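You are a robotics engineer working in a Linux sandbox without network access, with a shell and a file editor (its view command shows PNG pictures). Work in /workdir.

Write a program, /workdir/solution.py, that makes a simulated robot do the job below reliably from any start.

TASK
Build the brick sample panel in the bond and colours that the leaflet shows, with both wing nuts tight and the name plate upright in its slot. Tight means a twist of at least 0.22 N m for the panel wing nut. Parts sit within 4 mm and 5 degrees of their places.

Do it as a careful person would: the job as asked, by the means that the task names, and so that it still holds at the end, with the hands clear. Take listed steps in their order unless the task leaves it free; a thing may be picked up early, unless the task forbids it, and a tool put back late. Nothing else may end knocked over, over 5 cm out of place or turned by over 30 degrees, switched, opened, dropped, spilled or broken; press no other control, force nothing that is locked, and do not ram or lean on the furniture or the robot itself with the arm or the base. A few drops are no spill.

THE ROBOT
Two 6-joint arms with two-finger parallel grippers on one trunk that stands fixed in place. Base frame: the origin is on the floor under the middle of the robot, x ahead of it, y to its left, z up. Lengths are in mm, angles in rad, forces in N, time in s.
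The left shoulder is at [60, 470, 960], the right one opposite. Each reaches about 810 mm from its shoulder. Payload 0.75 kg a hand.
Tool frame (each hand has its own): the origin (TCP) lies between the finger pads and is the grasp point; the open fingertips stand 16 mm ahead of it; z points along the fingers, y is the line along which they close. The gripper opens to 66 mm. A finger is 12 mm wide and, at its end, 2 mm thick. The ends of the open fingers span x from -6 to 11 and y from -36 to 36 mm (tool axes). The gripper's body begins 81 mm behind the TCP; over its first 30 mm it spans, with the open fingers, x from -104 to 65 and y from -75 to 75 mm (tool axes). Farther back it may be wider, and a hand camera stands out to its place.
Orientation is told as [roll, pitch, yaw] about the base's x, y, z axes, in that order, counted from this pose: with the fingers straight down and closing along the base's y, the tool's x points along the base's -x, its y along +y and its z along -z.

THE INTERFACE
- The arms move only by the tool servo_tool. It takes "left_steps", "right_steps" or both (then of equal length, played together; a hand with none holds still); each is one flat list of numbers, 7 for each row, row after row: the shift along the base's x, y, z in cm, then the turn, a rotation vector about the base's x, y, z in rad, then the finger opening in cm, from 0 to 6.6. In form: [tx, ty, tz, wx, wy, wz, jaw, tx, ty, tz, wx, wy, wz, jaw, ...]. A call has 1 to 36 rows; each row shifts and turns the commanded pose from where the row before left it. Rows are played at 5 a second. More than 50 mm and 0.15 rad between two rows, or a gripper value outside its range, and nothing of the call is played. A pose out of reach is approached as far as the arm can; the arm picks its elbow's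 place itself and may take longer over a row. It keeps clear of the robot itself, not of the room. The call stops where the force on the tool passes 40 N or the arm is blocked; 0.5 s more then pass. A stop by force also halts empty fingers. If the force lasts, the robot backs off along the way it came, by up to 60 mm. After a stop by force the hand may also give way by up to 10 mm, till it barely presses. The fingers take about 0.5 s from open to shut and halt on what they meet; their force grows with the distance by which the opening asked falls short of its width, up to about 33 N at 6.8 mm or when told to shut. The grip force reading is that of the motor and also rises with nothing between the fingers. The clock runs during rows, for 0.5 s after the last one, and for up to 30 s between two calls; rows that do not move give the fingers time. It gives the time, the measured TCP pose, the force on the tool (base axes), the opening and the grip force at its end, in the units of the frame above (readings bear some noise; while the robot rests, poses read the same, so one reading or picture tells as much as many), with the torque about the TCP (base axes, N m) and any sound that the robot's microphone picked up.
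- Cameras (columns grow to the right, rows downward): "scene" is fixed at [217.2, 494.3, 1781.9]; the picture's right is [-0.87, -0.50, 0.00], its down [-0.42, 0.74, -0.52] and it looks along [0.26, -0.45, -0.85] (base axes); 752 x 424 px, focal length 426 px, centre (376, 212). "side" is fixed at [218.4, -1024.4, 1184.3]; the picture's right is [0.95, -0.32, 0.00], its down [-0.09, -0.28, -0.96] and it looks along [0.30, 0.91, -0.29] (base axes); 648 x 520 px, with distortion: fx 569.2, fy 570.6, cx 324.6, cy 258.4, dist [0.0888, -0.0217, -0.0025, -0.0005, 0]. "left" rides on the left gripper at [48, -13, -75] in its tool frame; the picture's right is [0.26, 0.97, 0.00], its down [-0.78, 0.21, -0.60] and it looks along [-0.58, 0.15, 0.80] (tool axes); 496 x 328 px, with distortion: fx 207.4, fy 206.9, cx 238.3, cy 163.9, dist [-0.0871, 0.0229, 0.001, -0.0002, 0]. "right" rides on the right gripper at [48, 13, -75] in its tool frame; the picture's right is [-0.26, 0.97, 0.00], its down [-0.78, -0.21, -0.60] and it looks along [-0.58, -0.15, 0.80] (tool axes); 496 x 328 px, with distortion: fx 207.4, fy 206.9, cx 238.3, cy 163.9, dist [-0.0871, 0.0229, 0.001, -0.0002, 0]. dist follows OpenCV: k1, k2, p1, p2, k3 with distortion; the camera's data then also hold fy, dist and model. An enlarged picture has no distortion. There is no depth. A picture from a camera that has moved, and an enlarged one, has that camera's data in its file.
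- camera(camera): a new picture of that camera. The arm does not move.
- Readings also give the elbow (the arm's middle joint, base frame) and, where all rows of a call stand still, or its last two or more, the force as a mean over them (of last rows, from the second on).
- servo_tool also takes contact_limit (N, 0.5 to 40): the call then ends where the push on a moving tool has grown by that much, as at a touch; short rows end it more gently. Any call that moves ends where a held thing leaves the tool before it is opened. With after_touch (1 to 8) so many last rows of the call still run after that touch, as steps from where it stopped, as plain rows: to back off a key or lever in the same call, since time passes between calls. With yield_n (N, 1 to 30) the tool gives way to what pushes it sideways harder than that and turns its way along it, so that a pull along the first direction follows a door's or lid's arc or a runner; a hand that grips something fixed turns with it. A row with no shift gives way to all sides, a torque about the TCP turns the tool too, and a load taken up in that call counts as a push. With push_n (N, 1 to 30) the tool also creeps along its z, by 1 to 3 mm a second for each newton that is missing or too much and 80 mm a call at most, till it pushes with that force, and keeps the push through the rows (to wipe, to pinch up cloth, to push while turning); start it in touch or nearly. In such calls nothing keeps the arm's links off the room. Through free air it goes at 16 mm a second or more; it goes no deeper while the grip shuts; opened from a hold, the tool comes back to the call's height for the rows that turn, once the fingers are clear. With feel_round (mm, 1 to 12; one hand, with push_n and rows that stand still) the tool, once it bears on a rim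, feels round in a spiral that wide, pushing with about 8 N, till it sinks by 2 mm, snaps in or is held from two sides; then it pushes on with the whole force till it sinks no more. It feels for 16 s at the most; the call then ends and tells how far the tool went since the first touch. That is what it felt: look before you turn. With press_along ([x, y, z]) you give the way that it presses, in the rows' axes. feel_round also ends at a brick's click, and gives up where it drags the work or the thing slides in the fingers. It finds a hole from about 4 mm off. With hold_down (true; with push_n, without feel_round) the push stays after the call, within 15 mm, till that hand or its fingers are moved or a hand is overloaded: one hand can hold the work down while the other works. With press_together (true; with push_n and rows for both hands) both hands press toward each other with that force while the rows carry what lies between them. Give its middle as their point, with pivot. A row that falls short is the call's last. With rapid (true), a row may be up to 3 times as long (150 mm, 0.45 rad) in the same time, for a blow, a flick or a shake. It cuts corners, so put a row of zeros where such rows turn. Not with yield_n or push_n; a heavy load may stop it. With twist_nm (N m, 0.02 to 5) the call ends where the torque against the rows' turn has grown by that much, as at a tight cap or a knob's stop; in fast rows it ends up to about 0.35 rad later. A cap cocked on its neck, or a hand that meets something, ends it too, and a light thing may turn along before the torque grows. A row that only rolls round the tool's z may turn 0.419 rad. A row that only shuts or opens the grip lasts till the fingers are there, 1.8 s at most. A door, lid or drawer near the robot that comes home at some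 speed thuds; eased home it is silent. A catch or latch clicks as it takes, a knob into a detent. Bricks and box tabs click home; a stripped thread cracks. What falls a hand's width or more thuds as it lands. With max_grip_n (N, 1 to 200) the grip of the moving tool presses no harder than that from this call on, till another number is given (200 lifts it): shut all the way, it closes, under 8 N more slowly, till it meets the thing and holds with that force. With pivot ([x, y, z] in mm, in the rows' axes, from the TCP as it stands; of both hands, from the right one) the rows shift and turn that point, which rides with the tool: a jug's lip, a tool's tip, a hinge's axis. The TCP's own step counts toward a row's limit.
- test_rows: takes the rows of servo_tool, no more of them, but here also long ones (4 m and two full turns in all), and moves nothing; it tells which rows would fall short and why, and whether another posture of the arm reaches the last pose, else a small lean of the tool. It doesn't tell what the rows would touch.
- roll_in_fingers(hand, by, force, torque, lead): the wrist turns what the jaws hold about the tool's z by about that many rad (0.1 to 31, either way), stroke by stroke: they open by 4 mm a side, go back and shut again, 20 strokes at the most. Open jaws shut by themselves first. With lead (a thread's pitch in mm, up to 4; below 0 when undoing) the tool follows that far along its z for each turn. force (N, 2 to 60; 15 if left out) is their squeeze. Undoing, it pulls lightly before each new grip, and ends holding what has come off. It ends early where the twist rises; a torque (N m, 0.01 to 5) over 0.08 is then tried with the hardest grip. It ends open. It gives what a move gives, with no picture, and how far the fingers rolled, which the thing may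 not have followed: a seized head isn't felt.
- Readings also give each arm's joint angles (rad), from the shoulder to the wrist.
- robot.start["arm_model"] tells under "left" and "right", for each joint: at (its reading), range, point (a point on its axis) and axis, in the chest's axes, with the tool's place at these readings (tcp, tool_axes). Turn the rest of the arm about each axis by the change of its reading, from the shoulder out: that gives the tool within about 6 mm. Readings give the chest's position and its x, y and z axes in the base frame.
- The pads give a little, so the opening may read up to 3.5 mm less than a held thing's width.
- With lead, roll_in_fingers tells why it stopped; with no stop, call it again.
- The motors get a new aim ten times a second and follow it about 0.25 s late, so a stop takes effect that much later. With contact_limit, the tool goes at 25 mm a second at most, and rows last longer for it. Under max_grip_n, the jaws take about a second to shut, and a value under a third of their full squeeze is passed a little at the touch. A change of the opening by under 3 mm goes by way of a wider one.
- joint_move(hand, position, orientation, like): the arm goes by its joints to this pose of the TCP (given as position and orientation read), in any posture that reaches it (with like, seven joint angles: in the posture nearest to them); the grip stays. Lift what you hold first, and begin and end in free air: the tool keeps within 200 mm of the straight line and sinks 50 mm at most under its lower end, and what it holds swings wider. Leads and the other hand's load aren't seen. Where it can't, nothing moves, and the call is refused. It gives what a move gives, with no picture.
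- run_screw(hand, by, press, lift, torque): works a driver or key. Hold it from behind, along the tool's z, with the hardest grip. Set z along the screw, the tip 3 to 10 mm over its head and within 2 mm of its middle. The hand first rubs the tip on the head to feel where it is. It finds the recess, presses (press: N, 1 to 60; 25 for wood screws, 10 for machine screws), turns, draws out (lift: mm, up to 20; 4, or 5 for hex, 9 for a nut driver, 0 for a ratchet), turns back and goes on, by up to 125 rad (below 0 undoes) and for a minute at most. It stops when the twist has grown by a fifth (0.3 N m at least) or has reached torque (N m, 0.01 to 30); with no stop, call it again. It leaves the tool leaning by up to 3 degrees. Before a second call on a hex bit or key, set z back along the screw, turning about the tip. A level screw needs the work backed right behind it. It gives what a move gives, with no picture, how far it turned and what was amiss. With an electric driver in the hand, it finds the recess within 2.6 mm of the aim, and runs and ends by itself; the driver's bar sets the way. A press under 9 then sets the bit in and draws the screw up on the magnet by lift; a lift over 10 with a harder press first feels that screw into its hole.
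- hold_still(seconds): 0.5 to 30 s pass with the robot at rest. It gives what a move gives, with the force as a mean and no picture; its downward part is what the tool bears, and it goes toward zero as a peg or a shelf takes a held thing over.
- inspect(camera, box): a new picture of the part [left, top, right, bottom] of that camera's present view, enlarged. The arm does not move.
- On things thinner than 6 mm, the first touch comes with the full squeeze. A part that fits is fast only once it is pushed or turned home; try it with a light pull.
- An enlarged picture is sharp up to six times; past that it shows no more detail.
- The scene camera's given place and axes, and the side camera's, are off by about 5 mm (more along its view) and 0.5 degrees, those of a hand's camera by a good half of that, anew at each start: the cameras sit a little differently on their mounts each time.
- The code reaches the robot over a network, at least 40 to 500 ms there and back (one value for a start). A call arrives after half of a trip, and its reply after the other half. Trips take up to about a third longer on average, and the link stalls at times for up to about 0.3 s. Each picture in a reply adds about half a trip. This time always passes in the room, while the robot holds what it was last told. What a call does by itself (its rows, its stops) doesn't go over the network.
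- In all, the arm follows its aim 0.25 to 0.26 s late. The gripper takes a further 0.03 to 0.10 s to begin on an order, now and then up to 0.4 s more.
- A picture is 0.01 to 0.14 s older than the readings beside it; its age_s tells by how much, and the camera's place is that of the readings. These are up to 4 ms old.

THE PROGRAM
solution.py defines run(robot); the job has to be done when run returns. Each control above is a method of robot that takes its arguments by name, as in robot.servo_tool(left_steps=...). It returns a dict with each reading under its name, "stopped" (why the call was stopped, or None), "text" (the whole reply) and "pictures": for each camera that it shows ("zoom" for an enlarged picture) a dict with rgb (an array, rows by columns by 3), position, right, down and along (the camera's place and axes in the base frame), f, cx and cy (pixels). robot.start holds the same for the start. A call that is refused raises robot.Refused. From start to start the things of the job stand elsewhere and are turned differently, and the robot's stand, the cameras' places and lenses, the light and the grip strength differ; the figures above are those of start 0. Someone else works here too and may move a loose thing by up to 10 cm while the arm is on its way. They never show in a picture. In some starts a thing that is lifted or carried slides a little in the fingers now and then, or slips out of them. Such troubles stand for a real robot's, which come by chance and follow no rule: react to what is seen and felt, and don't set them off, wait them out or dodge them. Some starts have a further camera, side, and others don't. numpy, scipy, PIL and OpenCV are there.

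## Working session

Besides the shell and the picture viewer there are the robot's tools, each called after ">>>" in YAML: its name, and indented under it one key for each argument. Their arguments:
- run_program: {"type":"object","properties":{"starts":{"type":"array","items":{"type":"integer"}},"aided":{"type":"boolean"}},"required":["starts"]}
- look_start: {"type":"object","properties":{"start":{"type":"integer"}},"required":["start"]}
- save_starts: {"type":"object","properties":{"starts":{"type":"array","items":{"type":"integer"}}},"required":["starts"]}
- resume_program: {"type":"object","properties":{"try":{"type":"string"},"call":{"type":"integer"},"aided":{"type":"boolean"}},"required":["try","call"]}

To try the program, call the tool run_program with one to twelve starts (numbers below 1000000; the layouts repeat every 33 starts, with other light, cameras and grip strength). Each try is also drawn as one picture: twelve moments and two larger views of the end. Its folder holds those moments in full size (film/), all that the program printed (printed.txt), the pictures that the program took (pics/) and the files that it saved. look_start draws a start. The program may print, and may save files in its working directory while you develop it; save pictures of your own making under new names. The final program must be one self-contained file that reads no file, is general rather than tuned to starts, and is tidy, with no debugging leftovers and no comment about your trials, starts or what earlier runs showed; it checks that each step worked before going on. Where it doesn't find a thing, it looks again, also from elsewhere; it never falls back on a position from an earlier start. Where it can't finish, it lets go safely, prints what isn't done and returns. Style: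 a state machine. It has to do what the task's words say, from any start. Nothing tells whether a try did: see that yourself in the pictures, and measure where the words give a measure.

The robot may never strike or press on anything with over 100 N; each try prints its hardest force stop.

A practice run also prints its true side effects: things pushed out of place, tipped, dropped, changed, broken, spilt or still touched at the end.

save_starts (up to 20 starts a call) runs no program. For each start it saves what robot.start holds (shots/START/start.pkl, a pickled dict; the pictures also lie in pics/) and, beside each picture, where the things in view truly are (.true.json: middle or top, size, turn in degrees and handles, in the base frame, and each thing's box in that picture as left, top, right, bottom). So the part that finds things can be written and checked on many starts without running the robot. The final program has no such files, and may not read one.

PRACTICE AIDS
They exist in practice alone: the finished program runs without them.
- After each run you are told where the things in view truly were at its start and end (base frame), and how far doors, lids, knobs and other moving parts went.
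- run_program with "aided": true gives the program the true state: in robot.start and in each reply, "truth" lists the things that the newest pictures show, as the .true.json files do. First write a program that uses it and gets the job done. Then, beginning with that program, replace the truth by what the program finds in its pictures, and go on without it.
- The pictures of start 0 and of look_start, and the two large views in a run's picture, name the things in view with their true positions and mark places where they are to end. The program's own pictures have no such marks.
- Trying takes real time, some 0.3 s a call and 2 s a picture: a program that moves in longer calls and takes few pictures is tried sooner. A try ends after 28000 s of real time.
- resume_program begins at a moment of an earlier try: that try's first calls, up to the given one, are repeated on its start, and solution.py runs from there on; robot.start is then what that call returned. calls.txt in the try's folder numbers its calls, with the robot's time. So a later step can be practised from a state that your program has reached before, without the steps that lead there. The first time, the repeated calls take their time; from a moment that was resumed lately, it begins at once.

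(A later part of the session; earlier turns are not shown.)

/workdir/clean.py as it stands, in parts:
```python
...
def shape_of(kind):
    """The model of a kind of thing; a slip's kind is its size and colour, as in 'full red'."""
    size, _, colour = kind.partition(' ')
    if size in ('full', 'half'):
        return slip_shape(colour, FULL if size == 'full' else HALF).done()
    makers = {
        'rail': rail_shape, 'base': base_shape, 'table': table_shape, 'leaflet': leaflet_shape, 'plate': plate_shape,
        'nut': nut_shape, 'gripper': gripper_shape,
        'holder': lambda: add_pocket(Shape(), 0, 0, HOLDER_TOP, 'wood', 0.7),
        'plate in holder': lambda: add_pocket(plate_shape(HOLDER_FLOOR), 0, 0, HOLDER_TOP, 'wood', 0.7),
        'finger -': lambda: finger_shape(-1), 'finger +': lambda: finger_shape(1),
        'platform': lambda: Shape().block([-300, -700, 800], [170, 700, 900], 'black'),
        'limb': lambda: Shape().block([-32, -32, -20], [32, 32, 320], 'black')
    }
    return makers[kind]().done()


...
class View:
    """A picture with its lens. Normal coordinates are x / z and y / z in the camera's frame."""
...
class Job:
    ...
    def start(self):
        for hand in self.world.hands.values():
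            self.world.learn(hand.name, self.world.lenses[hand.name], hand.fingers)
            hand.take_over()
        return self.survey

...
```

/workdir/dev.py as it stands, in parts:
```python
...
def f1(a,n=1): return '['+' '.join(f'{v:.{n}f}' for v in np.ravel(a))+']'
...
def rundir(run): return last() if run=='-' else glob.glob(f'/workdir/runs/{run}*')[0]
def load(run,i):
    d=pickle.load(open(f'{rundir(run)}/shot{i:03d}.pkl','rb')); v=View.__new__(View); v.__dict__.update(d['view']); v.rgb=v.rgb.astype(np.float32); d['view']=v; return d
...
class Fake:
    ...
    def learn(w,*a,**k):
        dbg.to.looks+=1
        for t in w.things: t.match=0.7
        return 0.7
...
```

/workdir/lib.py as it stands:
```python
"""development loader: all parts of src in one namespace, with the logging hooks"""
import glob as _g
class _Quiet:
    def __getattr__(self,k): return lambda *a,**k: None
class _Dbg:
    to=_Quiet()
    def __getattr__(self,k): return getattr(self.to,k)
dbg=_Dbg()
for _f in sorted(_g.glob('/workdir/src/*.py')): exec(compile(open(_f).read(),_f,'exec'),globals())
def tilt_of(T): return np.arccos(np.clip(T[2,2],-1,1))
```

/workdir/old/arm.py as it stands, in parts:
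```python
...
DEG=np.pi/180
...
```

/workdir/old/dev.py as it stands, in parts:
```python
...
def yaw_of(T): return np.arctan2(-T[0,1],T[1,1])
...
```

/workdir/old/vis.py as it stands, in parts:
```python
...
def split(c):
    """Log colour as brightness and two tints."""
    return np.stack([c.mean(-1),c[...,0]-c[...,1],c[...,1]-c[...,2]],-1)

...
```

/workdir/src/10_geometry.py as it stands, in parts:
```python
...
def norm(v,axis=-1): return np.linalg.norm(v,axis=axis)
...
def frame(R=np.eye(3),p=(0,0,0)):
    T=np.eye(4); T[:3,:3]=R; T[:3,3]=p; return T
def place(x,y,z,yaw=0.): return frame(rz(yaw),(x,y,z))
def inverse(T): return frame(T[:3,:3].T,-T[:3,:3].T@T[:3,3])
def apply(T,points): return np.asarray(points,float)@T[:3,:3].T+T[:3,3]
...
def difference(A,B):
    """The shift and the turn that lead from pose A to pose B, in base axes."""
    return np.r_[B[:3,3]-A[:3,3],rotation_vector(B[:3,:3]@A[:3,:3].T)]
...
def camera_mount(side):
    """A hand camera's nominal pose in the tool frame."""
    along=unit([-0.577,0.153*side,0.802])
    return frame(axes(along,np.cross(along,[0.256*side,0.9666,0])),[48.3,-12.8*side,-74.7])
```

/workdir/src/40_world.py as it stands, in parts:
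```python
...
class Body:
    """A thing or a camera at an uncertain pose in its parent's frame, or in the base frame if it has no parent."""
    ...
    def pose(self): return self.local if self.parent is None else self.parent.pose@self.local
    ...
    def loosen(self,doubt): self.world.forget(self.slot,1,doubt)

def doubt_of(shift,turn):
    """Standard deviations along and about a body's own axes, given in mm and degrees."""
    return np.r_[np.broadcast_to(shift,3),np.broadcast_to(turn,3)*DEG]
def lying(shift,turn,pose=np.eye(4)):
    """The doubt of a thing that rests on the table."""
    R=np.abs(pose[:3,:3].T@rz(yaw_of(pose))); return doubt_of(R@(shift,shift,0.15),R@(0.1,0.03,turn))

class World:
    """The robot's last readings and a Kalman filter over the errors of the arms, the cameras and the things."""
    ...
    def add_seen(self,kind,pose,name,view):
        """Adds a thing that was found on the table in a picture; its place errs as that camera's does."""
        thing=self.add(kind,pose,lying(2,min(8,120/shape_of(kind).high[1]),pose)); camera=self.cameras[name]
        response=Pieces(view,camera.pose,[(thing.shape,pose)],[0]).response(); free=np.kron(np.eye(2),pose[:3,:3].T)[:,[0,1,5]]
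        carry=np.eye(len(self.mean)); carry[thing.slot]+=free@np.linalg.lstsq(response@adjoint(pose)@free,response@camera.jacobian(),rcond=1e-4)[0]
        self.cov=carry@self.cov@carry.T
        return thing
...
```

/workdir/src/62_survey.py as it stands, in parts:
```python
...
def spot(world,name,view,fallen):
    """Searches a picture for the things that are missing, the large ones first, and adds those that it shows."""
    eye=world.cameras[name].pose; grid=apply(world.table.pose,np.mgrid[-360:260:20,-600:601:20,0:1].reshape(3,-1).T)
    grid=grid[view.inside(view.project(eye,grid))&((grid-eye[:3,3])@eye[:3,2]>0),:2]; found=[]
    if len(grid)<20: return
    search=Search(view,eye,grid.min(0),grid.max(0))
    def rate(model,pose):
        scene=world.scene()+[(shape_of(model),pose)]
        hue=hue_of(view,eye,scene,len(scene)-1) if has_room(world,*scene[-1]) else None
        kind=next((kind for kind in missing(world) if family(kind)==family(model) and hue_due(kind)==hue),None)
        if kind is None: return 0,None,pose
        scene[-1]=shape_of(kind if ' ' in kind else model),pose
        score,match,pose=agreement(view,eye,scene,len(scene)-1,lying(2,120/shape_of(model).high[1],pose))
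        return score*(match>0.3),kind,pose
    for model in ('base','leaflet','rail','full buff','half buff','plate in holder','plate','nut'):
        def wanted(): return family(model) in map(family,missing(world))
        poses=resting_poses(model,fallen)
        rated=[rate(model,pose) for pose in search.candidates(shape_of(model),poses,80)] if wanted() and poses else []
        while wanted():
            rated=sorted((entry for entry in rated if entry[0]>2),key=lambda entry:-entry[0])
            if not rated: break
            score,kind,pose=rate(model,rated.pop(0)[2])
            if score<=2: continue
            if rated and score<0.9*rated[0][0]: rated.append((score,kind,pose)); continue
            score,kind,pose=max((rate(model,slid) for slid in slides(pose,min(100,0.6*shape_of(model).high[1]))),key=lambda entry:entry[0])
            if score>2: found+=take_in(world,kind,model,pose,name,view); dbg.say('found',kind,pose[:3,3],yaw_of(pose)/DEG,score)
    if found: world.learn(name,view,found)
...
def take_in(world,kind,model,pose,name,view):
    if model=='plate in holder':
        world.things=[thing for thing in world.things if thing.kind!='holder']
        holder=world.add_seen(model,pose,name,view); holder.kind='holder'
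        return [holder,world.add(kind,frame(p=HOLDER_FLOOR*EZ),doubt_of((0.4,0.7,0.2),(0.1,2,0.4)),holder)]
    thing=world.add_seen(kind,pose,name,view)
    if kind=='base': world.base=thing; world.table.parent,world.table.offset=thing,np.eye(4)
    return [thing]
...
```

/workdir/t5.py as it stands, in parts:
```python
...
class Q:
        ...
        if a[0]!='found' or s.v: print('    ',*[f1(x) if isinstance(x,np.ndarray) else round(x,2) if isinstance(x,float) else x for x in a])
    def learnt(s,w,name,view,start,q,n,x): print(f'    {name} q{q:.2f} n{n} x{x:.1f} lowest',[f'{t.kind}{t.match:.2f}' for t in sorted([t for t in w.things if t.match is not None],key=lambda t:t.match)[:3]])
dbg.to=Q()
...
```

```bash
cd /workdir; sed -n 14,34p dev.py; cat t20.py t22.py truths.py; cat ov; ls runs | tail -15; ls runs/054_start26 | head -20; ls runs/054_start26 | wc -l
```

```text
    def keep(s,w,name,view,tag=''):
        d=dict(view=view.__dict__|{'rgb':view.rgb.astype(np.uint8)},cam=name,tag=tag,eye=w.cameras[name].pose,scene=[(b.kind,b.pose) for b in w.bodies()],truth=s.truth,
            r={a:b for a,b in w.readings.items() if a not in('pictures','text','arm_model','truth')},n=s.n,load={h:w.hands[h].load for h in SIDE})
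        pickle.dump(d,open(f'shot{s.k:03d}.pkl','wb')); s.k+=1; return s.k-1
    def learnt(s,w,name,view,start,quality,n,size):
        k=s.keep(w,name,view); now=w.mean; B=[w.hands[h] for h in SIDE if h==name]+[t for t in w.things if t.parent in w.hands.values()]
        after=[b.pose for b in B]; w.mean=start; before=[b.pose for b in B]; w.mean=now
        s.say('look',k,name,f'q{quality:.2f} n{n} x{size:.1f}',*[f"{getattr(b,'kind','hand')}{f1(difference(a,c)[:3])}{f1(difference(a,c)[3:]/DEG)}"+(f' m{b.match:.2f}' if getattr(b,'match',None) is not None else '') for b,a,c in zip(B,before,after)])
    def played(s,h,start,qs,direction,touch,why):
        s.rec.append(dict(h=h.name,start=start,goal=qs[-1],q=h.q,aim=h.aim,d=direction,touch=touch,why=why,load=h.load,n=len(qs),F=h.reading('force'),M=h.reading('wrist_torque'),lag=h.lag.copy()))
    def snap(s,w,name,at=None,span=None,tag=''): s.say('snap',s.keep(w,name,w.picture(name,None if at is None else np.array(at,float),span),tag),name,tag)
    def state(s,h,tag=''): s.say(tag,h.name,h.pose[:3,3],'q',f1(h.q,2),'F',f1(h.reading('force')),'M',f1(h.reading('wrist_torque'),2),'gap',h.gap,h.reading('gripper_force'))
    def true(s,thing,tag=''):
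        c=apply(thing.pose,(thing.shape.low+thing.shape.high)/2); name={'full':'brick slip','half':'half brick slip','rail':'joint rail','plate':'name plate','nut':'panel wing nut'}[thing.kind.split()[0]]
        t=min([t for t in s.truth or [] if t['name']==name],key=lambda t:norm(t['centre']-c),default=None)
        s.say(tag,thing.kind,'est',c,f'yaw {yaw_of(thing.pose)/DEG:.1f} tilt {tilt_of(thing.pose)/DEG:.1f}',*(('| true',f1(t['centre'],0),wrap(t['yaw']+90,180),t['tilt']) if t and norm(t['centre']-c)<120 else ()))
    def mark(s,obj,tag=''):
        w=getattr(obj,'world',obj); keep=w.robot,w.readings; w.robot=None; w.readings={a:b for a,b in w.readings.items() if a!='pictures'}
        pickle.dump(obj,open(f'state{s.n:04d}.pkl','wb')); w.robot,w.readings=keep; s.say('MARK',tag,f'real {time.time()-s.t0:.0f}s')
    def rated(s,*a): pass
    def trouble(s,job): s.say('TROUBLE',traceback.format_exc()[-700:])
from dev import *
from truths import T as TR
run='054_start26'
def true_scene(c):
    out=[]; base=[P for k,P in c['scene'] if k=='base'][0]; G=place(620,-10,740)@inverse(base)
    for k,P in c['scene']:
        if k in('limb','gripper','platform') or k.startswith('finger'): continue
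        P=G@P; t=min([t for t in TR[run] if t[0]==k.split()[0]],key=lambda t:norm(P[:2,3]-t[1:3]),default=None)
        if t and norm(P[:2,3]-t[1:3])<15 and P[2,3]<748:
            if k!='nut': P=place(t[1],t[2],745 if k=='plate' else 740,(t[3]+90)*DEG)
            out.append((k,P,1))
        elif k=='full brown' and norm(P[:3,3]-[620,93,754])<4 and tilt_of(P)<0.03: out.append((k,place(620,93,754),1))
        else: out.append((k,P,0))
    return out,G
def freefit(view,eye,scene,wanted,sig=np.r_[6,6,6,0.025,0.025,0.025],rel=None):
    for widths,reach,starts in (([2.5,2.5,2,2,1.6,1.3,1],30,60),([2,1.5,1.2,1,0.8],6,1),([1.2,0.9,0.7,0.7],6,1)):
        p=Pieces(view,eye,scene(eye),wanted); J=-p.response()@adjoint(eye)*sig; at,m=p.steps(reach,8 if reach>6 else 3)
        x,info=fit(J,at,m,p.weight,np.zeros(6),widths,starts); d=x*sig; eye=eye@frame(rotation(d[3:]),d[:3]); q=np.average(matches(at,m,J@x),weights=p.weight)
    return eye,q,info/np.outer(sig,sig)
if __name__=='__main__':
  res=[]
  for i in range(4,38):
    c=load(run,i)
    if c['cam']=='scene': continue
    S,G=true_scene(c); eye0=G@c['eye']; wanted=[j for j,s in enumerate(S) if s[2]]
    own=[(shape_of(k),G@P) for k,P in c['scene'] if k.startswith('finger') or k=='gripper']
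    scene=lambda eye:[(shape_of(k),P) for k,P,_ in S]+[(s,(eye@inverse(eye0)@P) if norm(P[:3,3]-eye0[:3,3])<150 else P) for s,P in own]
    p=Pieces(c['view'],eye0,scene(eye0),wanted); q0=np.average(matches(*p.steps(4,3)),weights=p.weight)
    eye,q,info=freefit(c['view'],eye0,scene,wanted); d=difference(eye0,eye)
    print(i,c['cam'],f'q {q0:.2f}->{q:.2f}',f1(d[:3]),f1(d[3:]/DEG,2),'gauge',f1(G[:3,3]+G[:3,:3]@[620,-10,740]-[620,-10,740]),f'{yaw_of(G)/DEG:.2f}')
    res.append((i,c['cam'],eye,info,q,c['r'],c['load']))
  pickle.dump(res,open('/tmp/res26.pkl','wb'))
from dev import *
sig=np.r_[doubt_of(1,0.08),ARM_DOUBT,doubt_of(2.7,0.28)]
for name in SIDE:
  X=[]
  for d in sorted(glob.glob('runs/04[4-9]*')+glob.glob('runs/05*')):
    f=sorted(glob.glob(d+'/state*.pkl'))
    if len(f)<3: continue
    try: w=pickle.load(open(f[-1],'rb'))
    except Exception as e: print(d,e); continue
    w=getattr(w,'world',w); h=w.hands[name]; n=np.arange(len(w.mean)); idx=np.r_[n[h.stand.slot],n[h.slot][:14],n[h.camera.slot]]
    x=w.mean[idx]/sig; X.append(x); r=w.readings
    print(d[5:],name[0],f1(x[:6]),f1(x[6:12]),f1(x[12:20]),f1(x[20:]),'fk',f1(chain(h.side,h.q)[0][:3,3]-r[name+'_position'],0),r['chest position'])
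  print('mean',f1(np.mean(X,0))); print('rms ',f1(np.sqrt(np.mean(np.square(X),0))))
T={}
T['054_start26']=[('full',340,368,-89),('full',420,-370,-83),('rail',345,-19,-89),('half',527,297,-98),('full',355,-363,-90),('half',714,281,-98),('rail',410,-10,-90),('full',451,344,-90),('full',472,-378,-91),('rail',464,-18,-91),('half',525,-335,-90),('full',392,363,-84),('half',596,-361,-75),('rail',534,-46,-90),('nut',607,-468,-98),('base',620,-10,-90),('holder',640,325,-90),('plate',640,325,-90)]
#!/bin/bash
# overview of a run's log
d=$(ls -d /workdir/runs/${1:-*}* | tail -1)
grep -nE "MARK|STATE (rec|mend|give|fetch|fin)|TROUBLE|Trouble:|rel |pick|TEXT|missing|landed|RESYNC|RELOC|review " $d/log.txt | cut -c1-${2:-190}
043_start14
044_start34
045_start34
046_start34
047_start34
048_start38
049_start37
050_start20
051_start21
052_start22
053_start23
054_start24
054_start25
054_start26
054_start27
calls.txt
film
film.png
log.txt
pics
printed.txt
rec.pkl
shot000.pkl
shot001.pkl
shot002.pkl
shot003.pkl
shot004.pkl
shot005.pkl
shot006.pkl
shot007.pkl
shot008.pkl
shot009.pkl
shot010.pkl
shot011.pkl
shot012.pkl
47
```

```bash
cd /workdir; head -120 runs/054_start26/log.txt | cut -c1-230
```

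```text
#0 0s STATE start the full brown slip 1 of course 1
#0 0s look 0 left q0.71 n29 x1.3 hand[0.0 0.0 0.0][0.0 0.0 0.0]
#1 1s look 1 right q0.67 n35 x2.1 hand[0.0 0.0 0.0][0.0 0.0 0.0]
#2 2s STATE survey the full brown slip 1 of course 1
#8 10s look 2 scene q0.45 n11 x1.0
#8 10s doubtful
#8 10s found base [618.6 1.7 740.0] 0.01 92.55
#8 10s found leaflet [647.1 -315.9 740.0] -1.75 17.2
#8 10s found rail [344.0 -8.1 740.0] 0.51 28.22
#8 10s found rail [461.9 -6.7 740.0] -1.62 23.76
#8 10s found rail [532.0 -34.8 740.0] -0.18 22.87
#8 10s found rail [408.5 1.3 740.0] -0.09 26.11
#8 10s found full red [391.6 373.6 740.0] 5.77 31.32
#8 10s found full brown [450.1 355.0 740.0] -0.47 18.56
#8 10s found full brown [339.1 378.6 740.0] 0.76 15.1
#8 10s found full brown [418.4 -356.6 740.0] 7.51 11.94
#8 10s found full brown [469.8 -363.1 740.0] -0.72 11.2
#8 10s found full buff [353.6 -350.5 740.0] -0.21 11.21
#8 10s found half red [526.3 308.0 740.0] -8.13 16.6
#8 10s found half red [713.6 291.9 740.0] -7.81 14.6
#8 10s found half buff [522.7 -321.6 740.0] -0.18 6.99
#8 10s found half buff [592.9 -346.3 740.0] 15.01 6.1
#8 10s found plate [638.5 336.6 740.0] -0.1 7.8
#8 10s found nut [604.3 -452.1 740.0] -8.92 8.03
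#8 10s found nut [536.5 455.3 740.0] -8.47 10.71
#8 10s look 3 scene q0.56 n1354 x1.0
#10 46s look 4 left q0.52 n325 x2.9 hand[-4.3 -1.9 7.5][-1.0 0.2 -0.9]
#10 46s doubtful ('full brown', '0.23', 'brown')
#12 52s look 5 left q0.51 n239 x1.8 hand[1.7 1.3 -1.4][-0.2 0.1 -0.0]
#12 52s doubtful ('full brown', '0.26', 'brown') ('nut', '0.16', 'grey')
#14 64s look 6 right q0.55 n386 x2.0 hand[0.7 2.4 2.5][3.2 1.6 -2.2]
#14 64s doubtful ('full brown', '0.20', 'brown')
#16 77s look 7 right q0.48 n171 x1.8 hand[-1.8 -0.3 -1.4][0.0 0.5 0.3]
#16 77s doubtful
#18 84s look 8 right q0.51 n437 x1.2 hand[0.6 1.2 0.1][0.2 -0.2 0.2]
#18 84s doubtful ('full brown', '0.16', 'brown')
#20 96s look 9 left q0.61 n334 x3.1 hand[2.6 0.0 -3.2][0.1 -0.3 0.3]
#20 96s doubtful
#20 96s missing {'nut': 1}
#20 96s STATE choose the full brown slip 1 of course 1
#20 96s STATE fetch the full brown slip 1 of course 1
#20 96s left lean 14.0
#20 96s right lean inf
#20 96s pick full brown left [341.4 374.1 740.0] z [0.0 -0.2 -1.0] skew 0.0
#22 105s look 10 left q0.45 n144 x3.4 hand[-1.7 1.6 -2.7][0.3 -0.0 0.7]
#22 105s located full brown [1.9]
#22 105s confirm 0.19 table
#23 105s look 11 scene q0.56 n169 x1.0
#23 105s second look 0.51
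#23 105s seen full brown est [343.0 374.3 768.5] yaw 0.2 tilt 0.0
#25 107s look 12 left q0.46 n148 x1.7 hand[0.6 -0.1 -0.1][-0.1 -0.3 0.2]
#26 108s miss [0.6 0.6 -0.5]
#27 109s shut left [343.6 381.3 795.1] q [0.20 0.22 2.34 0.28 0.60 1.53] F [3.0 0.3 4.7] M [0.25 0.13 -0.01] gap 19.9 33.1
#28 111s STATE fit the full brown slip 1 of course 1
#28 111s lean [18.0 20.0 4.0]
#33 121s look 13 right q0.59 n361 x3.3 hand[-0.5 2.6 3.4][0.4 -0.3 0.2] full brown[0.1 -2.4 -4.6][1.3 -1.1 1.7] m0.63
#34 121s look 14 left q0.48 n233 x3.7 hand[0.2 -1.5 -0.8][0.1 -0.4 0.1] full brown[0.4 -2.0 0.1][-0.4 0.4 -0.9] m0.57
#34 121s hover full brown est [617.4 90.7 849.7] yaw 0.5 tilt 21.1
#34 121s lean [18.0 20.0 4.0]
#38 125s look 15 right q0.61 n254 x1.8 hand[0.4 -0.5 -0.2][0.0 0.0 -0.0] full brown[0.6 0.5 -0.4][0.1 -0.2 0.1] m0.67
#39 125s look 16 left q0.52 n195 x1.3 hand[-0.2 -0.3 0.1][0.0 -0.0 0.0] full brown[-0.1 -0.8 0.3][-0.1 0.0 -0.1] m0.67
#39 125s low full brown est [614.2 94.2 787.2] yaw -0.3 tilt 17.7
#39 125s edge [-8.9 -8.7 -103.4 99.6 2.1 3.3]
#40 128s landed [-9.4 -9.2 -99.2 103.8 -2.2 -2.2] 0 4 11
#43 133s STATE check the full brown slip 1 of course 1
#44 133s look 17 right q0.56 n338 x2.5 hand[-0.1 -0.6 0.1][0.1 0.0 -0.0]
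#45 133s look 18 left q0.42 n312 x2.3 hand[1.3 0.5 -0.2][-0.1 -0.2 0.1]
#45 133s stood full brown est [622.8 95.7 782.8] yaw -0.3 tilt 0.2
#45 133s rel [0.3 0.2 -0.0] [-0.0 -0.0 0.0] 0.68
#45 133s MARK  real 340s
#45 133s STATE choose the full brown slip 2 of course 1
#45 133s STATE fetch the full brown slip 2 of course 1
#45 133s left lean inf
#45 133s right lean 12.0
#45 133s pick full brown right [471.6 -372.9 740.0] z [0.0 0.2 -1.0] skew 0.0
#47 139s RELOCATED 3 [-4.3 -3.4 -5.3 -1.0 -5.6 -1.6 -6.2 -1.2 -7.3 -1.4 -9.2]
#47 139s look 19 right q0.38 n273 x2.4 hand[-3.4 0.1 -0.6][-0.1 0.4 -0.1]
#47 139s located full brown [2.3]
#47 139s confirm 0.23 brown
#47 139s seen full brown est [471.8 -384.9 768.5] yaw -1.0 tilt 0.0
#49 141s look 20 right q0.39 n254 x1.1 hand[-0.2 -0.4 -0.1][-0.0 -0.0 -0.0]
#51 144s miss [1.8 -0.6 1.8]
#52 145s shut right [473.6 -392.0 798.9] q [0.11 0.49 1.82 0.21 0.83 1.48] F [1.0 -0.1 -0.2] M [0.05 -0.04 -0.01] gap 19.7 33.3
#53 147s TROUBLE                                                                ~~~~~^^
  File "/workdir/src/80_job.py", line 44, in fetch
    self.step.fetch()
    ~~~~~~~~~~~~~~~^^
  File "/workdir/src/70_slips.py", line 55, in fetch
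    self.part=fetch(self.hand,things,grips,slip_grips)
              ~~~~~^^^^^^^^^^^^^^^^^^^^^^^^^^^^^^^^^^^
  File "/workdir/src/65_handling.py", line 123, in fetch
    pick(hand,thing,grip)
    ~~~~^^^^^^^^^^^^^^^^^
  File "/workdir/src/65_handling.py", line 72, in pick
    if has_lost(hand): raise Trouble(f'the {thing.kind} has left the fingers')
                       ^^^^^^^^^^^^^^^^^^^^^^^^^^^^^^^^^^^^^^^^^^^^^^^^^^^^^^^
lib.Trouble: the full brown has left the fingers

#53 147s STATE recover the full brown slip 2 of course 1
#54 148s STATE survey the full brown slip 2 of course 1
#60 159s look 21 scene q0.54 n1237 x1.3
#60 159s doubtful
#60 159s found full brown [473.0 -373.0 740.0] -0.86 12.07
#60 159s found nut [541.8 445.2 740.0] -9.07 10.48
#60 159s look 22 scene q0.57 n90 x0.1
#60 159s missing {}
#60 159s STATE choose the full brown slip 2 of course 1
#60 159s STATE fetch the full brown slip 2 of course 1
#60 159s left lean inf
#60 159s right lean 12.0
#60 159s pick full brown right [419.5 -366.9 739.9] z [0.0 0.2 -1.0] skew 0.0
#62 183s look 23 right q0.41 n217 x1.4 hand[-1.1 0.1 -0.4][0.0 0.2 -0.0]
#62 183s located full brown [2.4]
#62 183s confirm 0.24 brown
#62 183s seen full brown est [419.6 -366.8 768.5] yaw 7.1 tilt 0.0
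#64 185s look 24 right q0.39 n225 x1.2 hand[0.1 0.5 -0.0][0.0 0.0 -0.0]
#65 186s miss [-0.1 1.0 0.5]
#66 187s shut right [420.9 -372.0 797.2] q [0.18 0.40 2.01 0.23 0.76 1.38] F [0.4 -1.6 5.5] M [0.13 -0.02 0.01] gap 19.7 32.7
#67 189s STATE fit the full brown slip 2 of course 1
#67 189s lean [16.0 18.0 4.0]
```

```bash
cd /workdir; ls shots | tr '\n' ' '; head -c 1500 runs/054_start26/calls.txt; ls runs/054_start26/pics | head; for d in runs/04[4-9]* runs/05*; do echo $d $(ls $d/shot*.pkl | wc -l); done; cat > t23.py <<'E'
from dev import *
for n in sorted(map(int,os.listdir('shots')))[:30]:
    s=pickle.load(open(f'shots/{n}/start.pkl','rb')); out=[]
    for name in SIDE:
        T=frame(Rotation.from_euler('xyz',s[name+'_orientation']).as_matrix()@DOWN,s[name+'_position']); v=View(s['pictures'][name])
        d=difference(camera_mount(SIDE[name]),inverse(T)@v.told); out+=[f1(d[:3]),f1(d[3:]/DEG),f1(v.f),f1(v.centre),v.size]
    print(n,*out)
E
python3 t23.py; nproc; free -m; uptime
```

```text
0 1 10 11 12 13 14 15 16 17 18 19 2 3 33 34 35 36 37 38 4 5 6 7 8 9 1 0.9 s joint_move
2 1.8 s joint_move
3 6.0 s servo_tool
4 10.1 s servo_tool
5 10.2 s inspect
6 10.3 s inspect
7 10.5 s inspect
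8 10.6 s inspect
9 45.7 s servo_tool
10 45.8 s camera
11 51.6 s servo_tool
12 51.6 s camera
13 63.5 s servo_tool
14 63.6 s camera
15 77.3 s servo_tool
16 77.4 s camera
17 84.4 s servo_tool
18 84.5 s camera
19 95.7 s servo_tool
20 95.8 s camera
21 104.7 s servo_tool
22 104.8 s camera
23 105.3 s inspect
24 106.7 s servo_tool
25 106.8 s camera
26 108.5 s servo_tool
27 109.4 s servo_tool
28 111.0 s servo_tool
29 114.5 s servo_tool
30 118.5 s servo_tool
31 119.6 s hold_still
32 120.7 s hold_still
33 120.8 s inspect
34 121.2 s camera
35 122.5 s servo_tool
36 123.5 s servo_tool
37 125.2 s servo_tool
38 125.2 s inspect
39 125.6 s camera
40 128.1 s servo_tool
41 129.9 s servo_tool
42 131.7 s servo_tool
43 133.1 s servo_tool
44 133.2 s inspect
45 133.7 s camera
46 139.4 s servo_tool
47 139.5 s camera
48 141.2 s servo_tool
49 141.2 s camera
50 142.9 s servo_tool
51 143.9 s servo_tool
52 144.9 s servo_tool
53 146.6 s servo_tool
54 147.6 s servo_tool
55 153.3 s servo_tool
56 158.8 s servo_tool
57 158.9 s inspect
58 159.0 s inspect
59 159.2 s inspect
60 159.4 s inspect
61 182.9 s servo_tool
62 183.0 s camera
63 184.7 s servo_tool
64 184.8 s camera
65 186.3 s servo_tool
66 187.3 s servo_tool
67 188.9 s servo_tool
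68 192.7 s servo_tool
69 196.4 s servo_tool
70 197.5 s hold_still
71 197.6 s inspect
72 198.0 s camera
73 199.4 s servo_tool
74 200.4 s servo_tool
75 202.000_left.json
000_left.png
000_right.json
000_right.png
000_scene.json
000_scene.png
000_side.json
000_side.png
006_zoom.json
006_zoom.png
runs/044_start34 11
runs/045_start34 53
runs/046_start34 64
runs/047_start34 32
runs/048_start38 208
runs/049_start37 44
runs/050_start20 184
runs/051_start21 281
runs/052_start22 242
runs/053_start23 256
runs/054_start24 263
runs/054_start25 241
runs/054_start26 38
runs/054_start27 103
0 [-0.9 -0.8 0.6] [0.1 0.1 0.0] [207.4 206.9] [237.8 163.4] [496 328] [-0.2 1.4 -0.2] [0.0 0.1 0.0] [207.4 206.9] [237.8 163.4] [496 328]
1 [-0.6 0.4 0.3] [-0.1 -0.1 -0.0] [207.4 206.9] [237.8 163.4] [496 328] [1.1 -0.1 -0.5] [-0.0 -0.0 -0.1] [207.4 206.9] [237.8 163.4] [496 328]
2 [0.6 0.6 0.3] [-0.0 0.0 -0.0] [207.4 206.9] [237.8 163.4] [496 328] [-0.3 -1.3 -0.6] [-0.0 -0.0 -0.0] [207.4 206.9] [237.8 163.4] [496 328]
3 [0.6 0.5 0.5] [0.1 0.0 0.0] [207.4 206.9] [237.8 163.4] [496 328] [-0.1 -1.2 -0.3] [0.0 -0.0 -0.0] [207.4 206.9] [237.8 163.4] [496 328]
4 [-1.2 -0.1 0.5] [-0.0 0.0 0.1] [207.4 206.9] [237.8 163.4] [496 328] [0.8 1.1 -0.3] [-0.1 0.0 0.0] [207.4 206.9] [237.8 163.4] [496 328]
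5 [-0.2 1.2 0.5] [-0.0 0.0 0.0] [207.4 206.9] [237.8 163.4] [496 328] [1.0 -0.6 0.2] [-0.0 -0.0 0.1] [207.4 206.9] [237.8 163.4] [496 328]
6 [0.4 -0.8 0.4] [-0.0 0.1 -0.0] [207.4 206.9] [237.8 163.4] [496 328] [-0.8 -0.2 -0.2] [-0.0 -0.0 -0.0] [207.4 206.9] [237.8 163.4] [496 328]
7 [-1.0 0.7 0.5] [0.0 0.0 -0.0] [207.4 206.9] [237.8 163.4] [496 328] [1.0 -0.8 -0.5] [0.0 -0.0 0.0] [207.4 206.9] [237.8 163.4] [496 328]
8 [-0.1 -0.9 0.6] [0.0 0.1 0.0] [207.4 206.9] [237.8 163.4] [496 328] [-0.6 1.0 -0.5] [0.0 0.1 0.1] [207.4 206.9] [237.8 163.4] [496 328]
9 [-0.4 -0.6 1.1] [0.1 0.0 -0.0] [207.4 206.9] [237.8 163.4] [496 328] [0.6 1.2 -0.3] [-0.0 0.0 0.0] [207.4 206.9] [237.8 163.4] [496 328]
10 [-0.9 -0.6 0.5] [-0.0 0.0 0.1] [207.4 206.9] [237.8 163.4] [496 328] [0.4 1.0 -0.4] [-0.1 -0.0 0.1] [207.4 206.9] [237.8 163.4] [496 328]
11 [0.6 -0.7 0.6] [-0.0 -0.0 0.1] [207.4 206.9] [237.8 163.4] [496 328] [-1.5 0.4 -0.6] [-0.0 -0.0 0.1] [207.4 206.9] [237.8 163.4] [496 328]
12 [0.9 0.4 0.3] [0.1 -0.0 0.1] [207.4 206.9] [237.8 163.4] [496 328] [-0.6 -0.7 -0.5] [0.0 0.1 0.0] [207.4 206.9] [237.8 163.4] [496 328]
13 [-0.2 0.9 0.5] [-0.0 -0.0 0.1] [207.4 206.9] [237.8 163.4] [496 328] [0.5 -1.1 -0.2] [-0.1 0.0 -0.0] [207.4 206.9] [237.8 163.4] [496 328]
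14 [-0.0 0.8 0.5] [0.0 -0.0 0.0] [207.4 206.9] [237.8 163.4] [496 328] [0.8 -1.0 -0.2] [0.0 0.0 -0.0] [207.4 206.9] [237.8 163.4] [496 328]
15 [-0.8 0.5 0.3] [0.0 0.0 0.0] [207.4 206.9] [237.8 163.4] [496 328] [0.9 -0.1 -0.1] [-0.0 0.1 -0.0] [207.4 206.9] [237.8 163.4] [496 328]
16 [0.6 -0.3 0.4] [0.1 -0.1 0.0] [207.4 206.9] [237.8 163.4] [496 328] [-0.8 -0.1 -0.4] [-0.0 0.0 -0.0] [207.4 206.9] [237.8 163.4] [496 328]
17 [-0.8 0.3 0.5] [0.0 -0.0 -0.1] [207.4 206.9] [237.8 163.4] [496 328] [0.7 0.4 -0.3] [-0.0 0.0 -0.1] [207.4 206.9] [237.8 163.4] [496 328]
18 [-1.0 0.2 0.1] [0.0 0.1 -0.0] [207.4 206.9] [237.8 163.4] [496 328] [0.6 0.6 -0.3] [-0.0 0.1 0.0] [207.4 206.9] [237.8 163.4] [496 328]
19 [-0.8 0.0 0.1] [0.0 0.1 0.0] [207.4 206.9] [237.8 163.4] [496 328] [1.0 0.9 -0.1] [0.1 0.0 -0.0] [207.4 206.9] [237.8 163.4] [496 328]
33 [-0.9 0.8 0.1] [0.0 0.1 -0.0] [207.4 206.9] [237.8 163.4] [496 328] [1.2 0.1 -0.4] [-0.0 -0.0 -0.1] [207.4 206.9] [237.8 163.4] [496 328]
34 [-0.2 0.8 1.3] [-0.0 0.1 -0.0] [207.4 206.9] [237.8 163.4] [496 328] [-0.4 -1.4 -0.5] [-0.0 0.1 -0.0] [207.4 206.9] [237.8 163.4] [496 328]
35 [-0.6 -0.7 0.3] [-0.0 -0.0 0.0] [207.4 206.9] [237.8 163.4] [496 328] [-0.1 1.2 -0.6] [-0.1 0.1 0.0] [207.4 206.9] [237.8 163.4] [496 328]
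36 [0.9 0.5 0.6] [-0.1 -0.0 0.0] [207.4 206.9] [237.8 163.4] [496 328] [-0.4 -0.5 -0.1] [-0.0 0.0 -0.0] [207.4 206.9] [237.8 163.4] [496 328]
37 [0.5 0.8 0.6] [0.0 -0.1 0.1] [207.4 206.9] [237.8 163.4] [496 328] [0.4 -1.0 -0.5] [0.1 -0.1 0.1] [207.4 206.9] [237.8 163.4] [496 328]
38 [-0.8 0.2 0.6] [0.0 -0.0 0.0] [207.4 206.9] [237.8 163.4] [496 328] [1.1 0.2 -0.3] [-0.0 -0.1 -0.0] [207.4 206.9] [237.8 163.4] [496 328]
2
               total        used        free      shared  buff/cache   available
Mem:            3987         409        3178          13         630        3578
Swap:              0           0           0
 06:20:45 up 12:07,  0 users,  load average: 0.18, 0.24, 0.23
```

```bash
cd /workdir; cat > replay.py <<'E'
"""estimation-only replay of logged shots"""
from dev import *
import sys
RUNS=['048','049','050','051','052','053','054_start24','054_start25','054_start26','054_start27']
ARM=('limb','gripper','finger -','finger +')
def pic(v): return dict(rgb=v.rgb,f=v.f[0],fy=v.f[1],cx=v.centre[0]+0.5,cy=v.centre[1]+0.5,dist=v.distortion,along=v.told[:3,2],down=v.told[:3,1],position=v.told[:3,3])
class R0: pass
def replay(run,upto=999,verbose=False,hook=None):
    n=min(upto,len(glob.glob(rundir(run)+'/shot*.pkl'))); first=[load(run,i) for i in range(3)]
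    r=R0(); r.start=dict(first[0]['r'],pictures={c['cam']:pic(c['view']) for c in first}); w=World(r); out=[]; last=[]; mine=[]; was=[]
    for i in range(n):
        c=load(run,i); w.readings=dict(c['r'],time=i); name=c['cam']
        grips=[P for k,P in c['scene'] if k=='gripper']; logged=[(k,P) for k,P in c['scene'] if k not in ARM][2:]
        for h,G in zip(w.hands.values(),grips): h.load=c['load'][h.name]; h.jaw=h.gap if h.gap>0.5 else 0
        if i<2: w.learn(name,c['view'],w.hands[name].fingers); continue
        if i==2: continue
        if i==3:
            for k,P in logged:
                P=w.cameras['scene'].pose@inverse(c['eye'])@P; P=place(P[0,3],P[1,3],740+5*(k=='plate'),yaw_of(P))
                if k=='plate': t=w.add(k,frame(p=HOLDER_FLOOR*EZ),doubt_of((0.4,0.7,0.2),(0.1,2,0.4)),mine[-1])
                elif k=='holder': t=w.add_seen('plate in holder',P,name,c['view']); t.kind=k
                else: t=take_in(w,k,k,P,name,c['view'])[0]
                mine.append(t)
            last=logged; was=[None]*len(mine)
        B=[P for k,P in logged if k=='base'][0]; B0=[P for k,P in last if k=='base'][0]
        new,now,left=[],[],list(range(len(last)))
        for j,(k,P) in enumerate(logged):
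            same=[a for a in left if last[a][0]==k]
            a=j if [x for x,_ in last]==[x for x,_ in logged] else min(same,key=lambda a:norm(last[a][1][:3,3]-P[:3,3]),default=None)
            if a is not None and [x for x,_ in last]!=[x for x,_ in logged] and norm(last[a][1][:3,3]-P[:3,3])>15: a=None
            holder=None
            for h,G in zip(w.hands.values(),grips):
                if h.load and k.split()[0] in MASS and MASS[k.split()[0]]==h.load:
                    at=apply(inverse(P)@G,FINGERTIP-4*EZ); sh=shape_of(k)
                    if ((at>sh.low-6)&(at<sh.high+6)).all(): holder=h,G
            t=mine[a] if a is not None else Body(w,k,w.base.pose@inverse(B)@P,lying(2,1,P))
            if a is not None:
                left.remove(a)
                if holder:
                    if was[a] is not holder[0]: t.put(holder[0].pose@inverse(holder[1])@P,doubt_of(1.5,1.2),holder[0])
                    else: t.loosen(doubt_of(0.7,0.5))
                elif was[a] is not None or norm(difference(inverse(B0)@last[a][1],inverse(B)@P)*np.repeat([1,40],3))>7:
                    t.put(w.base.pose@inverse(B)@P,doubt_of((1.5,1.5,0.7),(0.3,2,0.5)),w.base if P[2,3]>744 else None)
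            new.append(t); now.append(holder and holder[0])
        mine,last,was=new,logged,now; w.things=w.things[:2]+mine
        h=w.hands.get(name); before=h and inverse(w.base.pose)@h.pose
        if hook: hook(w,i,c)
        q=w.learn(name,c['view'],least_quality=0.38 if h and i<10 else 0.25)
        if h:
            d=difference(before,inverse(w.base.pose)@h.pose); d[:3]-=0; out.append((i,name=='left',q,norm(d[:3]),norm(d[3:])/DEG))
            if verbose: print(i,name,f'q{q:.2f}',f1(d[:3]),f1(d[3:]/DEG))
    return w,np.array(out)
def params(w):
    for h in w.hands.values():
        m=w.mean; a=m[h.slot]/DEG
        print('  ',h.name[0],'stand',f1(m[h.stand.slot][:3]),f1(m[h.stand.slot][3:]/DEG,2),'off',f1(a[:6]),'give',f1(a[6:11],2),'play',f1(a[11:14],2),'cam',f1(m[h.camera.slot][:3]),f1(m[h.camera.slot][3:]/DEG,2))
def summary(run,o):
    e,l=o[o[:,0]<10],o[o[:,0]>=10]
    return f'{run:12s} early q {e[:,2].mean():.3f} | later q {l[:,2].mean():.3f} min {l[:,2].min():.2f} shift {l[:,3].mean():.2f} max {l[:,3].max():.1f} turn {l[:,4].mean():.2f}'
if __name__=='__main__':
    t=time.time(); w,o=replay(sys.argv[1],int(sys.argv[2]),True); params(w); print(summary(sys.argv[1],o),time.time()-t)
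E
OMP_NUM_THREADS=1 python3 replay.py 054_start26 40
```

```text
4 left q0.52 [-6.7 0.9 6.6] [-0.9 0.5 -0.7]
5 left q0.51 [0.4 2.6 -1.4] [-0.2 0.1 0.1]
6 right q0.55 [-0.8 10.5 2.0] [4.7 2.9 -1.6]
7 right q0.46 [-3.1 -1.0 -0.8] [-0.7 0.5 0.0]
8 right q0.51 [1.3 2.4 0.5] [0.6 -0.4 0.4]
9 left q0.61 [2.2 0.0 -2.6] [0.1 -0.4 0.4]
10 left q0.44 [-3.7 1.3 -1.4] [0.2 0.1 0.8]
12 left q0.45 [0.2 0.2 0.2] [0.1 -0.4 0.1]
13 right q0.60 [-4.4 3.0 1.3] [0.6 0.1 0.3]
14 left q0.48 [-1.2 -0.2 -1.3] [0.1 -0.2 0.0]
15 right q0.64 [0.2 -0.3 -0.3] [-0.0 0.0 -0.0]
16 left q0.52 [-0.7 -0.0 -0.1] [0.1 -0.0 0.0]
17 right q0.56 [-0.3 -0.1 0.0] [0.0 0.0 0.1]
18 left q0.42 [1.1 0.8 -0.2] [-0.1 -0.2 0.2]
19 right q0.39 [-3.8 -3.3 -1.5] [-0.4 0.2 0.0]
20 right q0.38 [-0.5 -0.8 -0.3] [0.0 -0.1 -0.1]
23 right q0.41 [-1.8 -0.3 -0.6] [-0.0 0.2 -0.1]
24 right q0.39 [0.2 0.3 -0.1] [0.0 -0.1 -0.0]
25 left q0.44 [-3.5 1.0 -5.5] [0.5 0.5 -0.4]
26 right q0.39 [-2.1 -1.8 1.1] [0.1 0.6 -0.0]
27 left q0.45 [-0.1 -0.5 0.3] [-0.2 0.0 0.0]
28 left q0.50 [0.3 0.3 0.3] [-0.1 0.0 0.0]
29 right q0.47 [-1.9 0.8 -0.8] [-0.2 0.2 0.2]
30 left q0.47 [-0.1 0.1 -0.1] [0.0 0.0 -0.0]
31 right q0.44 [-0.4 -1.0 0.2] [0.0 0.2 -0.3]
32 left q0.50 [0.0 0.3 -0.3] [0.1 0.0 0.0]
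33 right q0.48 [-0.7 0.6 0.8] [-0.0 0.1 0.2]
34 left q0.48 [-0.0 0.1 0.2] [0.0 -0.0 -0.0]
35 right q0.49 [-0.4 -0.1 -1.2] [-0.1 0.1 0.1]
36 left q0.46 [-0.0 -0.1 0.7] [-0.1 -0.0 0.0]
37 right q0.50 [0.0 -0.2 -0.1] [-0.1 -0.0 -0.0]
   l stand [-0.2 0.4 1.1] [0.01 0.03 -0.00] off [-0.0 -0.4 0.2 1.6 -1.3 -1.2] give [0.05 -0.06 -0.10 -0.19 0.02] play [-0.09 0.28 0.14] cam [-0.1 3.8 -1.7] [0.72 0.21 -0.04]
   r stand [-1.0 -0.4 -0.0] [0.08 0.09 -0.00] off [-0.7 -1.1 1.0 2.1 -0.5 2.8] give [0.03 -0.04 -0.09 -0.10 -0.02] play [0.16 0.14 -0.14] cam [1.4 -0.7 6.8] [0.47 0.39 -0.02]
054_start26  early q 0.527 | later q 0.469 min 0.38 shift 1.66 max 6.6 turn 0.27 9.513481140136719
```

```bash
cd /workdir; sed -i "s/c=load(run,i); w.readings=dict(c\['r'\],time=i); name=c\['cam'\]/c=load(run,i); w.readings=dict(c['r'],time=i); name=c['cam']\n        if name=='side': continue/" replay.py; sed -i "s/^RUNS=.*/RUNS=['050','051','052','053','054_start24','054_start25','054_start26','054_start27']/" replay.py;  P=1 python3 rp.py 60 pass
```

```text
== pass
050          early q 0.592 | later q 0.416 min 0.12 shift 1.32 max 7.5 turn 0.25
   l stand [-0.1 -1.4 1.5] [0.05 0.01 -0.01] off [1.6 0.2 -0.3 -4.1 1.2 -1.1] give [-0.02 -0.00 0.25 -0.21 -0.02] play [0.09 0.01 -0.13] cam [-1.8 1.3 -2.7] [0.21 -0.01 -0.24]
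   r stand [0.1 1.2 0.4] [0.08 0.05 -0.00] off [-0.2 0.2 -1.0 -0.1 2.6 -0.5] give [0.02 -0.09 0.19 -0.76 0.01] play [0.01 -0.06 0.10] cam [-2.1 0.5 2.7] [0.78 0.38 0.11]
051          early q 0.457 | later q 0.493 min 0.25 shift 1.44 max 7.0 turn 0.28
   l stand [-0.1 -1.4 -0.1] [-0.01 -0.02 -0.00] off [0.7 -0.2 0.5 -4.1 -0.3 2.9] give [-0.05 0.05 0.17 0.09 -0.04] play [-0.02 0.02 -0.20] cam [-0.1 1.5 5.9] [0.41 0.23 -0.01]
   r stand [1.1 2.7 0.1] [-0.03 -0.03 0.01] off [1.9 0.2 -0.4 -3.8 -0.8 -0.4] give [0.02 -0.04 0.13 0.17 -0.00] play [0.07 -0.14 -0.07] cam [-0.7 -3.3 0.3] [0.56 0.13 0.36]
052          early q 0.602 | later q 0.548 min 0.41 shift 1.25 max 4.3 turn 0.23
   l stand [-0.4 0.8 0.9] [0.00 -0.02 -0.00] off [0.7 0.0 -0.2 -2.5 1.4 -1.7] give [0.01 -0.01 -0.05 0.09 0.01] play [0.07 -0.03 0.05] cam [-1.8 1.1 3.3] [0.08 0.35 -0.09]
   r stand [0.3 -0.8 0.2] [0.21 0.12 -0.01] off [-1.0 -0.5 0.3 3.9 0.9 -1.1] give [-0.01 -0.01 0.02 -0.01 0.01] play [-0.05 0.20 0.05] cam [-1.7 0.9 -0.6] [0.61 -0.27 0.01]
053          early q 0.561 | later q 0.539 min 0.43 shift 1.03 max 4.5 turn 0.20
   l stand [0.1 1.4 1.5] [0.01 -0.01 0.00] off [-0.1 -0.1 -0.1 0.3 0.3 -0.9] give [0.00 -0.00 0.02 0.12 -0.01] play [0.04 0.00 -0.01] cam [0.1 0.1 3.6] [0.45 0.17 0.06]
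   r stand [-0.1 -1.4 2.3] [0.00 -0.02 -0.00] off [-0.6 -0.4 0.9 2.1 -1.2 2.9] give [-0.01 0.02 0.08 0.05 -0.02] play [0.03 0.09 -0.13] cam [-3.8 1.1 -0.3] [0.62 -0.34 0.15]
054_start24  early q 0.553 | later q 0.540 min 0.32 shift 0.90 max 2.6 turn 0.18
   l stand [0.6 0.0 1.0] [-0.04 -0.01 0.01] off [-1.2 -0.1 0.0 3.8 0.9 1.5] give [0.01 -0.00 0.15 -0.02 -0.01] play [-0.11 -0.05 -0.04] cam [3.3 -2.3 -0.3] [0.34 0.11 -0.36]
   r stand [-0.8 -1.7 1.4] [0.01 0.05 0.00] off [0.1 -0.1 0.2 -0.4 0.2 -1.3] give [-0.01 0.03 0.09 -0.17 0.00] play [0.01 0.19 0.01] cam [1.6 0.2 3.5] [0.39 -0.23 -0.00]
054_start25  early q 0.448 | later q 0.504 min 0.37 shift 0.92 max 3.6 turn 0.15
   l stand [0.0 0.1 0.5] [-0.07 0.05 0.00] off [-0.6 -0.5 0.6 0.7 0.9 -0.4] give [-0.03 0.03 0.18 0.05 -0.05] play [0.07 -0.06 -0.34] cam [0.5 -0.5 -6.0] [0.05 0.01 -0.35]
   r stand [0.2 0.0 1.6] [0.06 0.03 -0.00] off [-0.7 -0.3 0.4 2.4 -0.6 0.1] give [-0.00 0.02 -0.05 0.13 -0.01] play [0.02 0.21 -0.07] cam [-2.2 -0.7 -0.6] [0.36 0.18 0.21]
054_start26  early q 0.527 | later q 0.469 min 0.38 shift 1.66 max 6.6 turn 0.27
   l stand [-0.2 0.4 1.1] [0.01 0.03 -0.00] off [-0.0 -0.4 0.2 1.6 -1.3 -1.2] give [0.05 -0.06 -0.10 -0.19 0.02] play [-0.09 0.28 0.14] cam [-0.1 3.8 -1.7] [0.72 0.21 -0.04]
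   r stand [-1.0 -0.4 -0.0] [0.08 0.09 -0.00] off [-0.7 -1.1 1.0 2.1 -0.5 2.8] give [0.03 -0.04 -0.09 -0.10 -0.02] play [0.16 0.14 -0.14] cam [1.4 -0.7 6.8] [0.47 0.39 -0.02]
054_start27  early q 0.454 | later q 0.454 min 0.28 shift 1.51 max 5.5 turn 0.31
   l stand [2.0 -1.8 1.6] [-0.00 0.01 0.00] off [-1.0 0.1 0.0 1.9 1.3 4.0] give [-0.01 0.01 -0.14 -0.25 -0.02] play [-0.40 -0.19 -0.13] cam [2.0 0.6 4.6] [0.52 0.03 -0.32]
   r stand [1.1 0.2 0.4] [0.01 -0.02 -0.01] off [-1.4 -0.2 0.6 1.9 -0.2 1.6] give [-0.02 0.01 0.11 0.86 -0.02] play [0.38 0.05 -0.11] cam [2.2 2.9 -1.7] [0.61 -0.38 -0.04]
ALL          early q 0.524 | later q 0.498 min 0.12 shift 1.22 max 7.5 turn 0.23 59s
```

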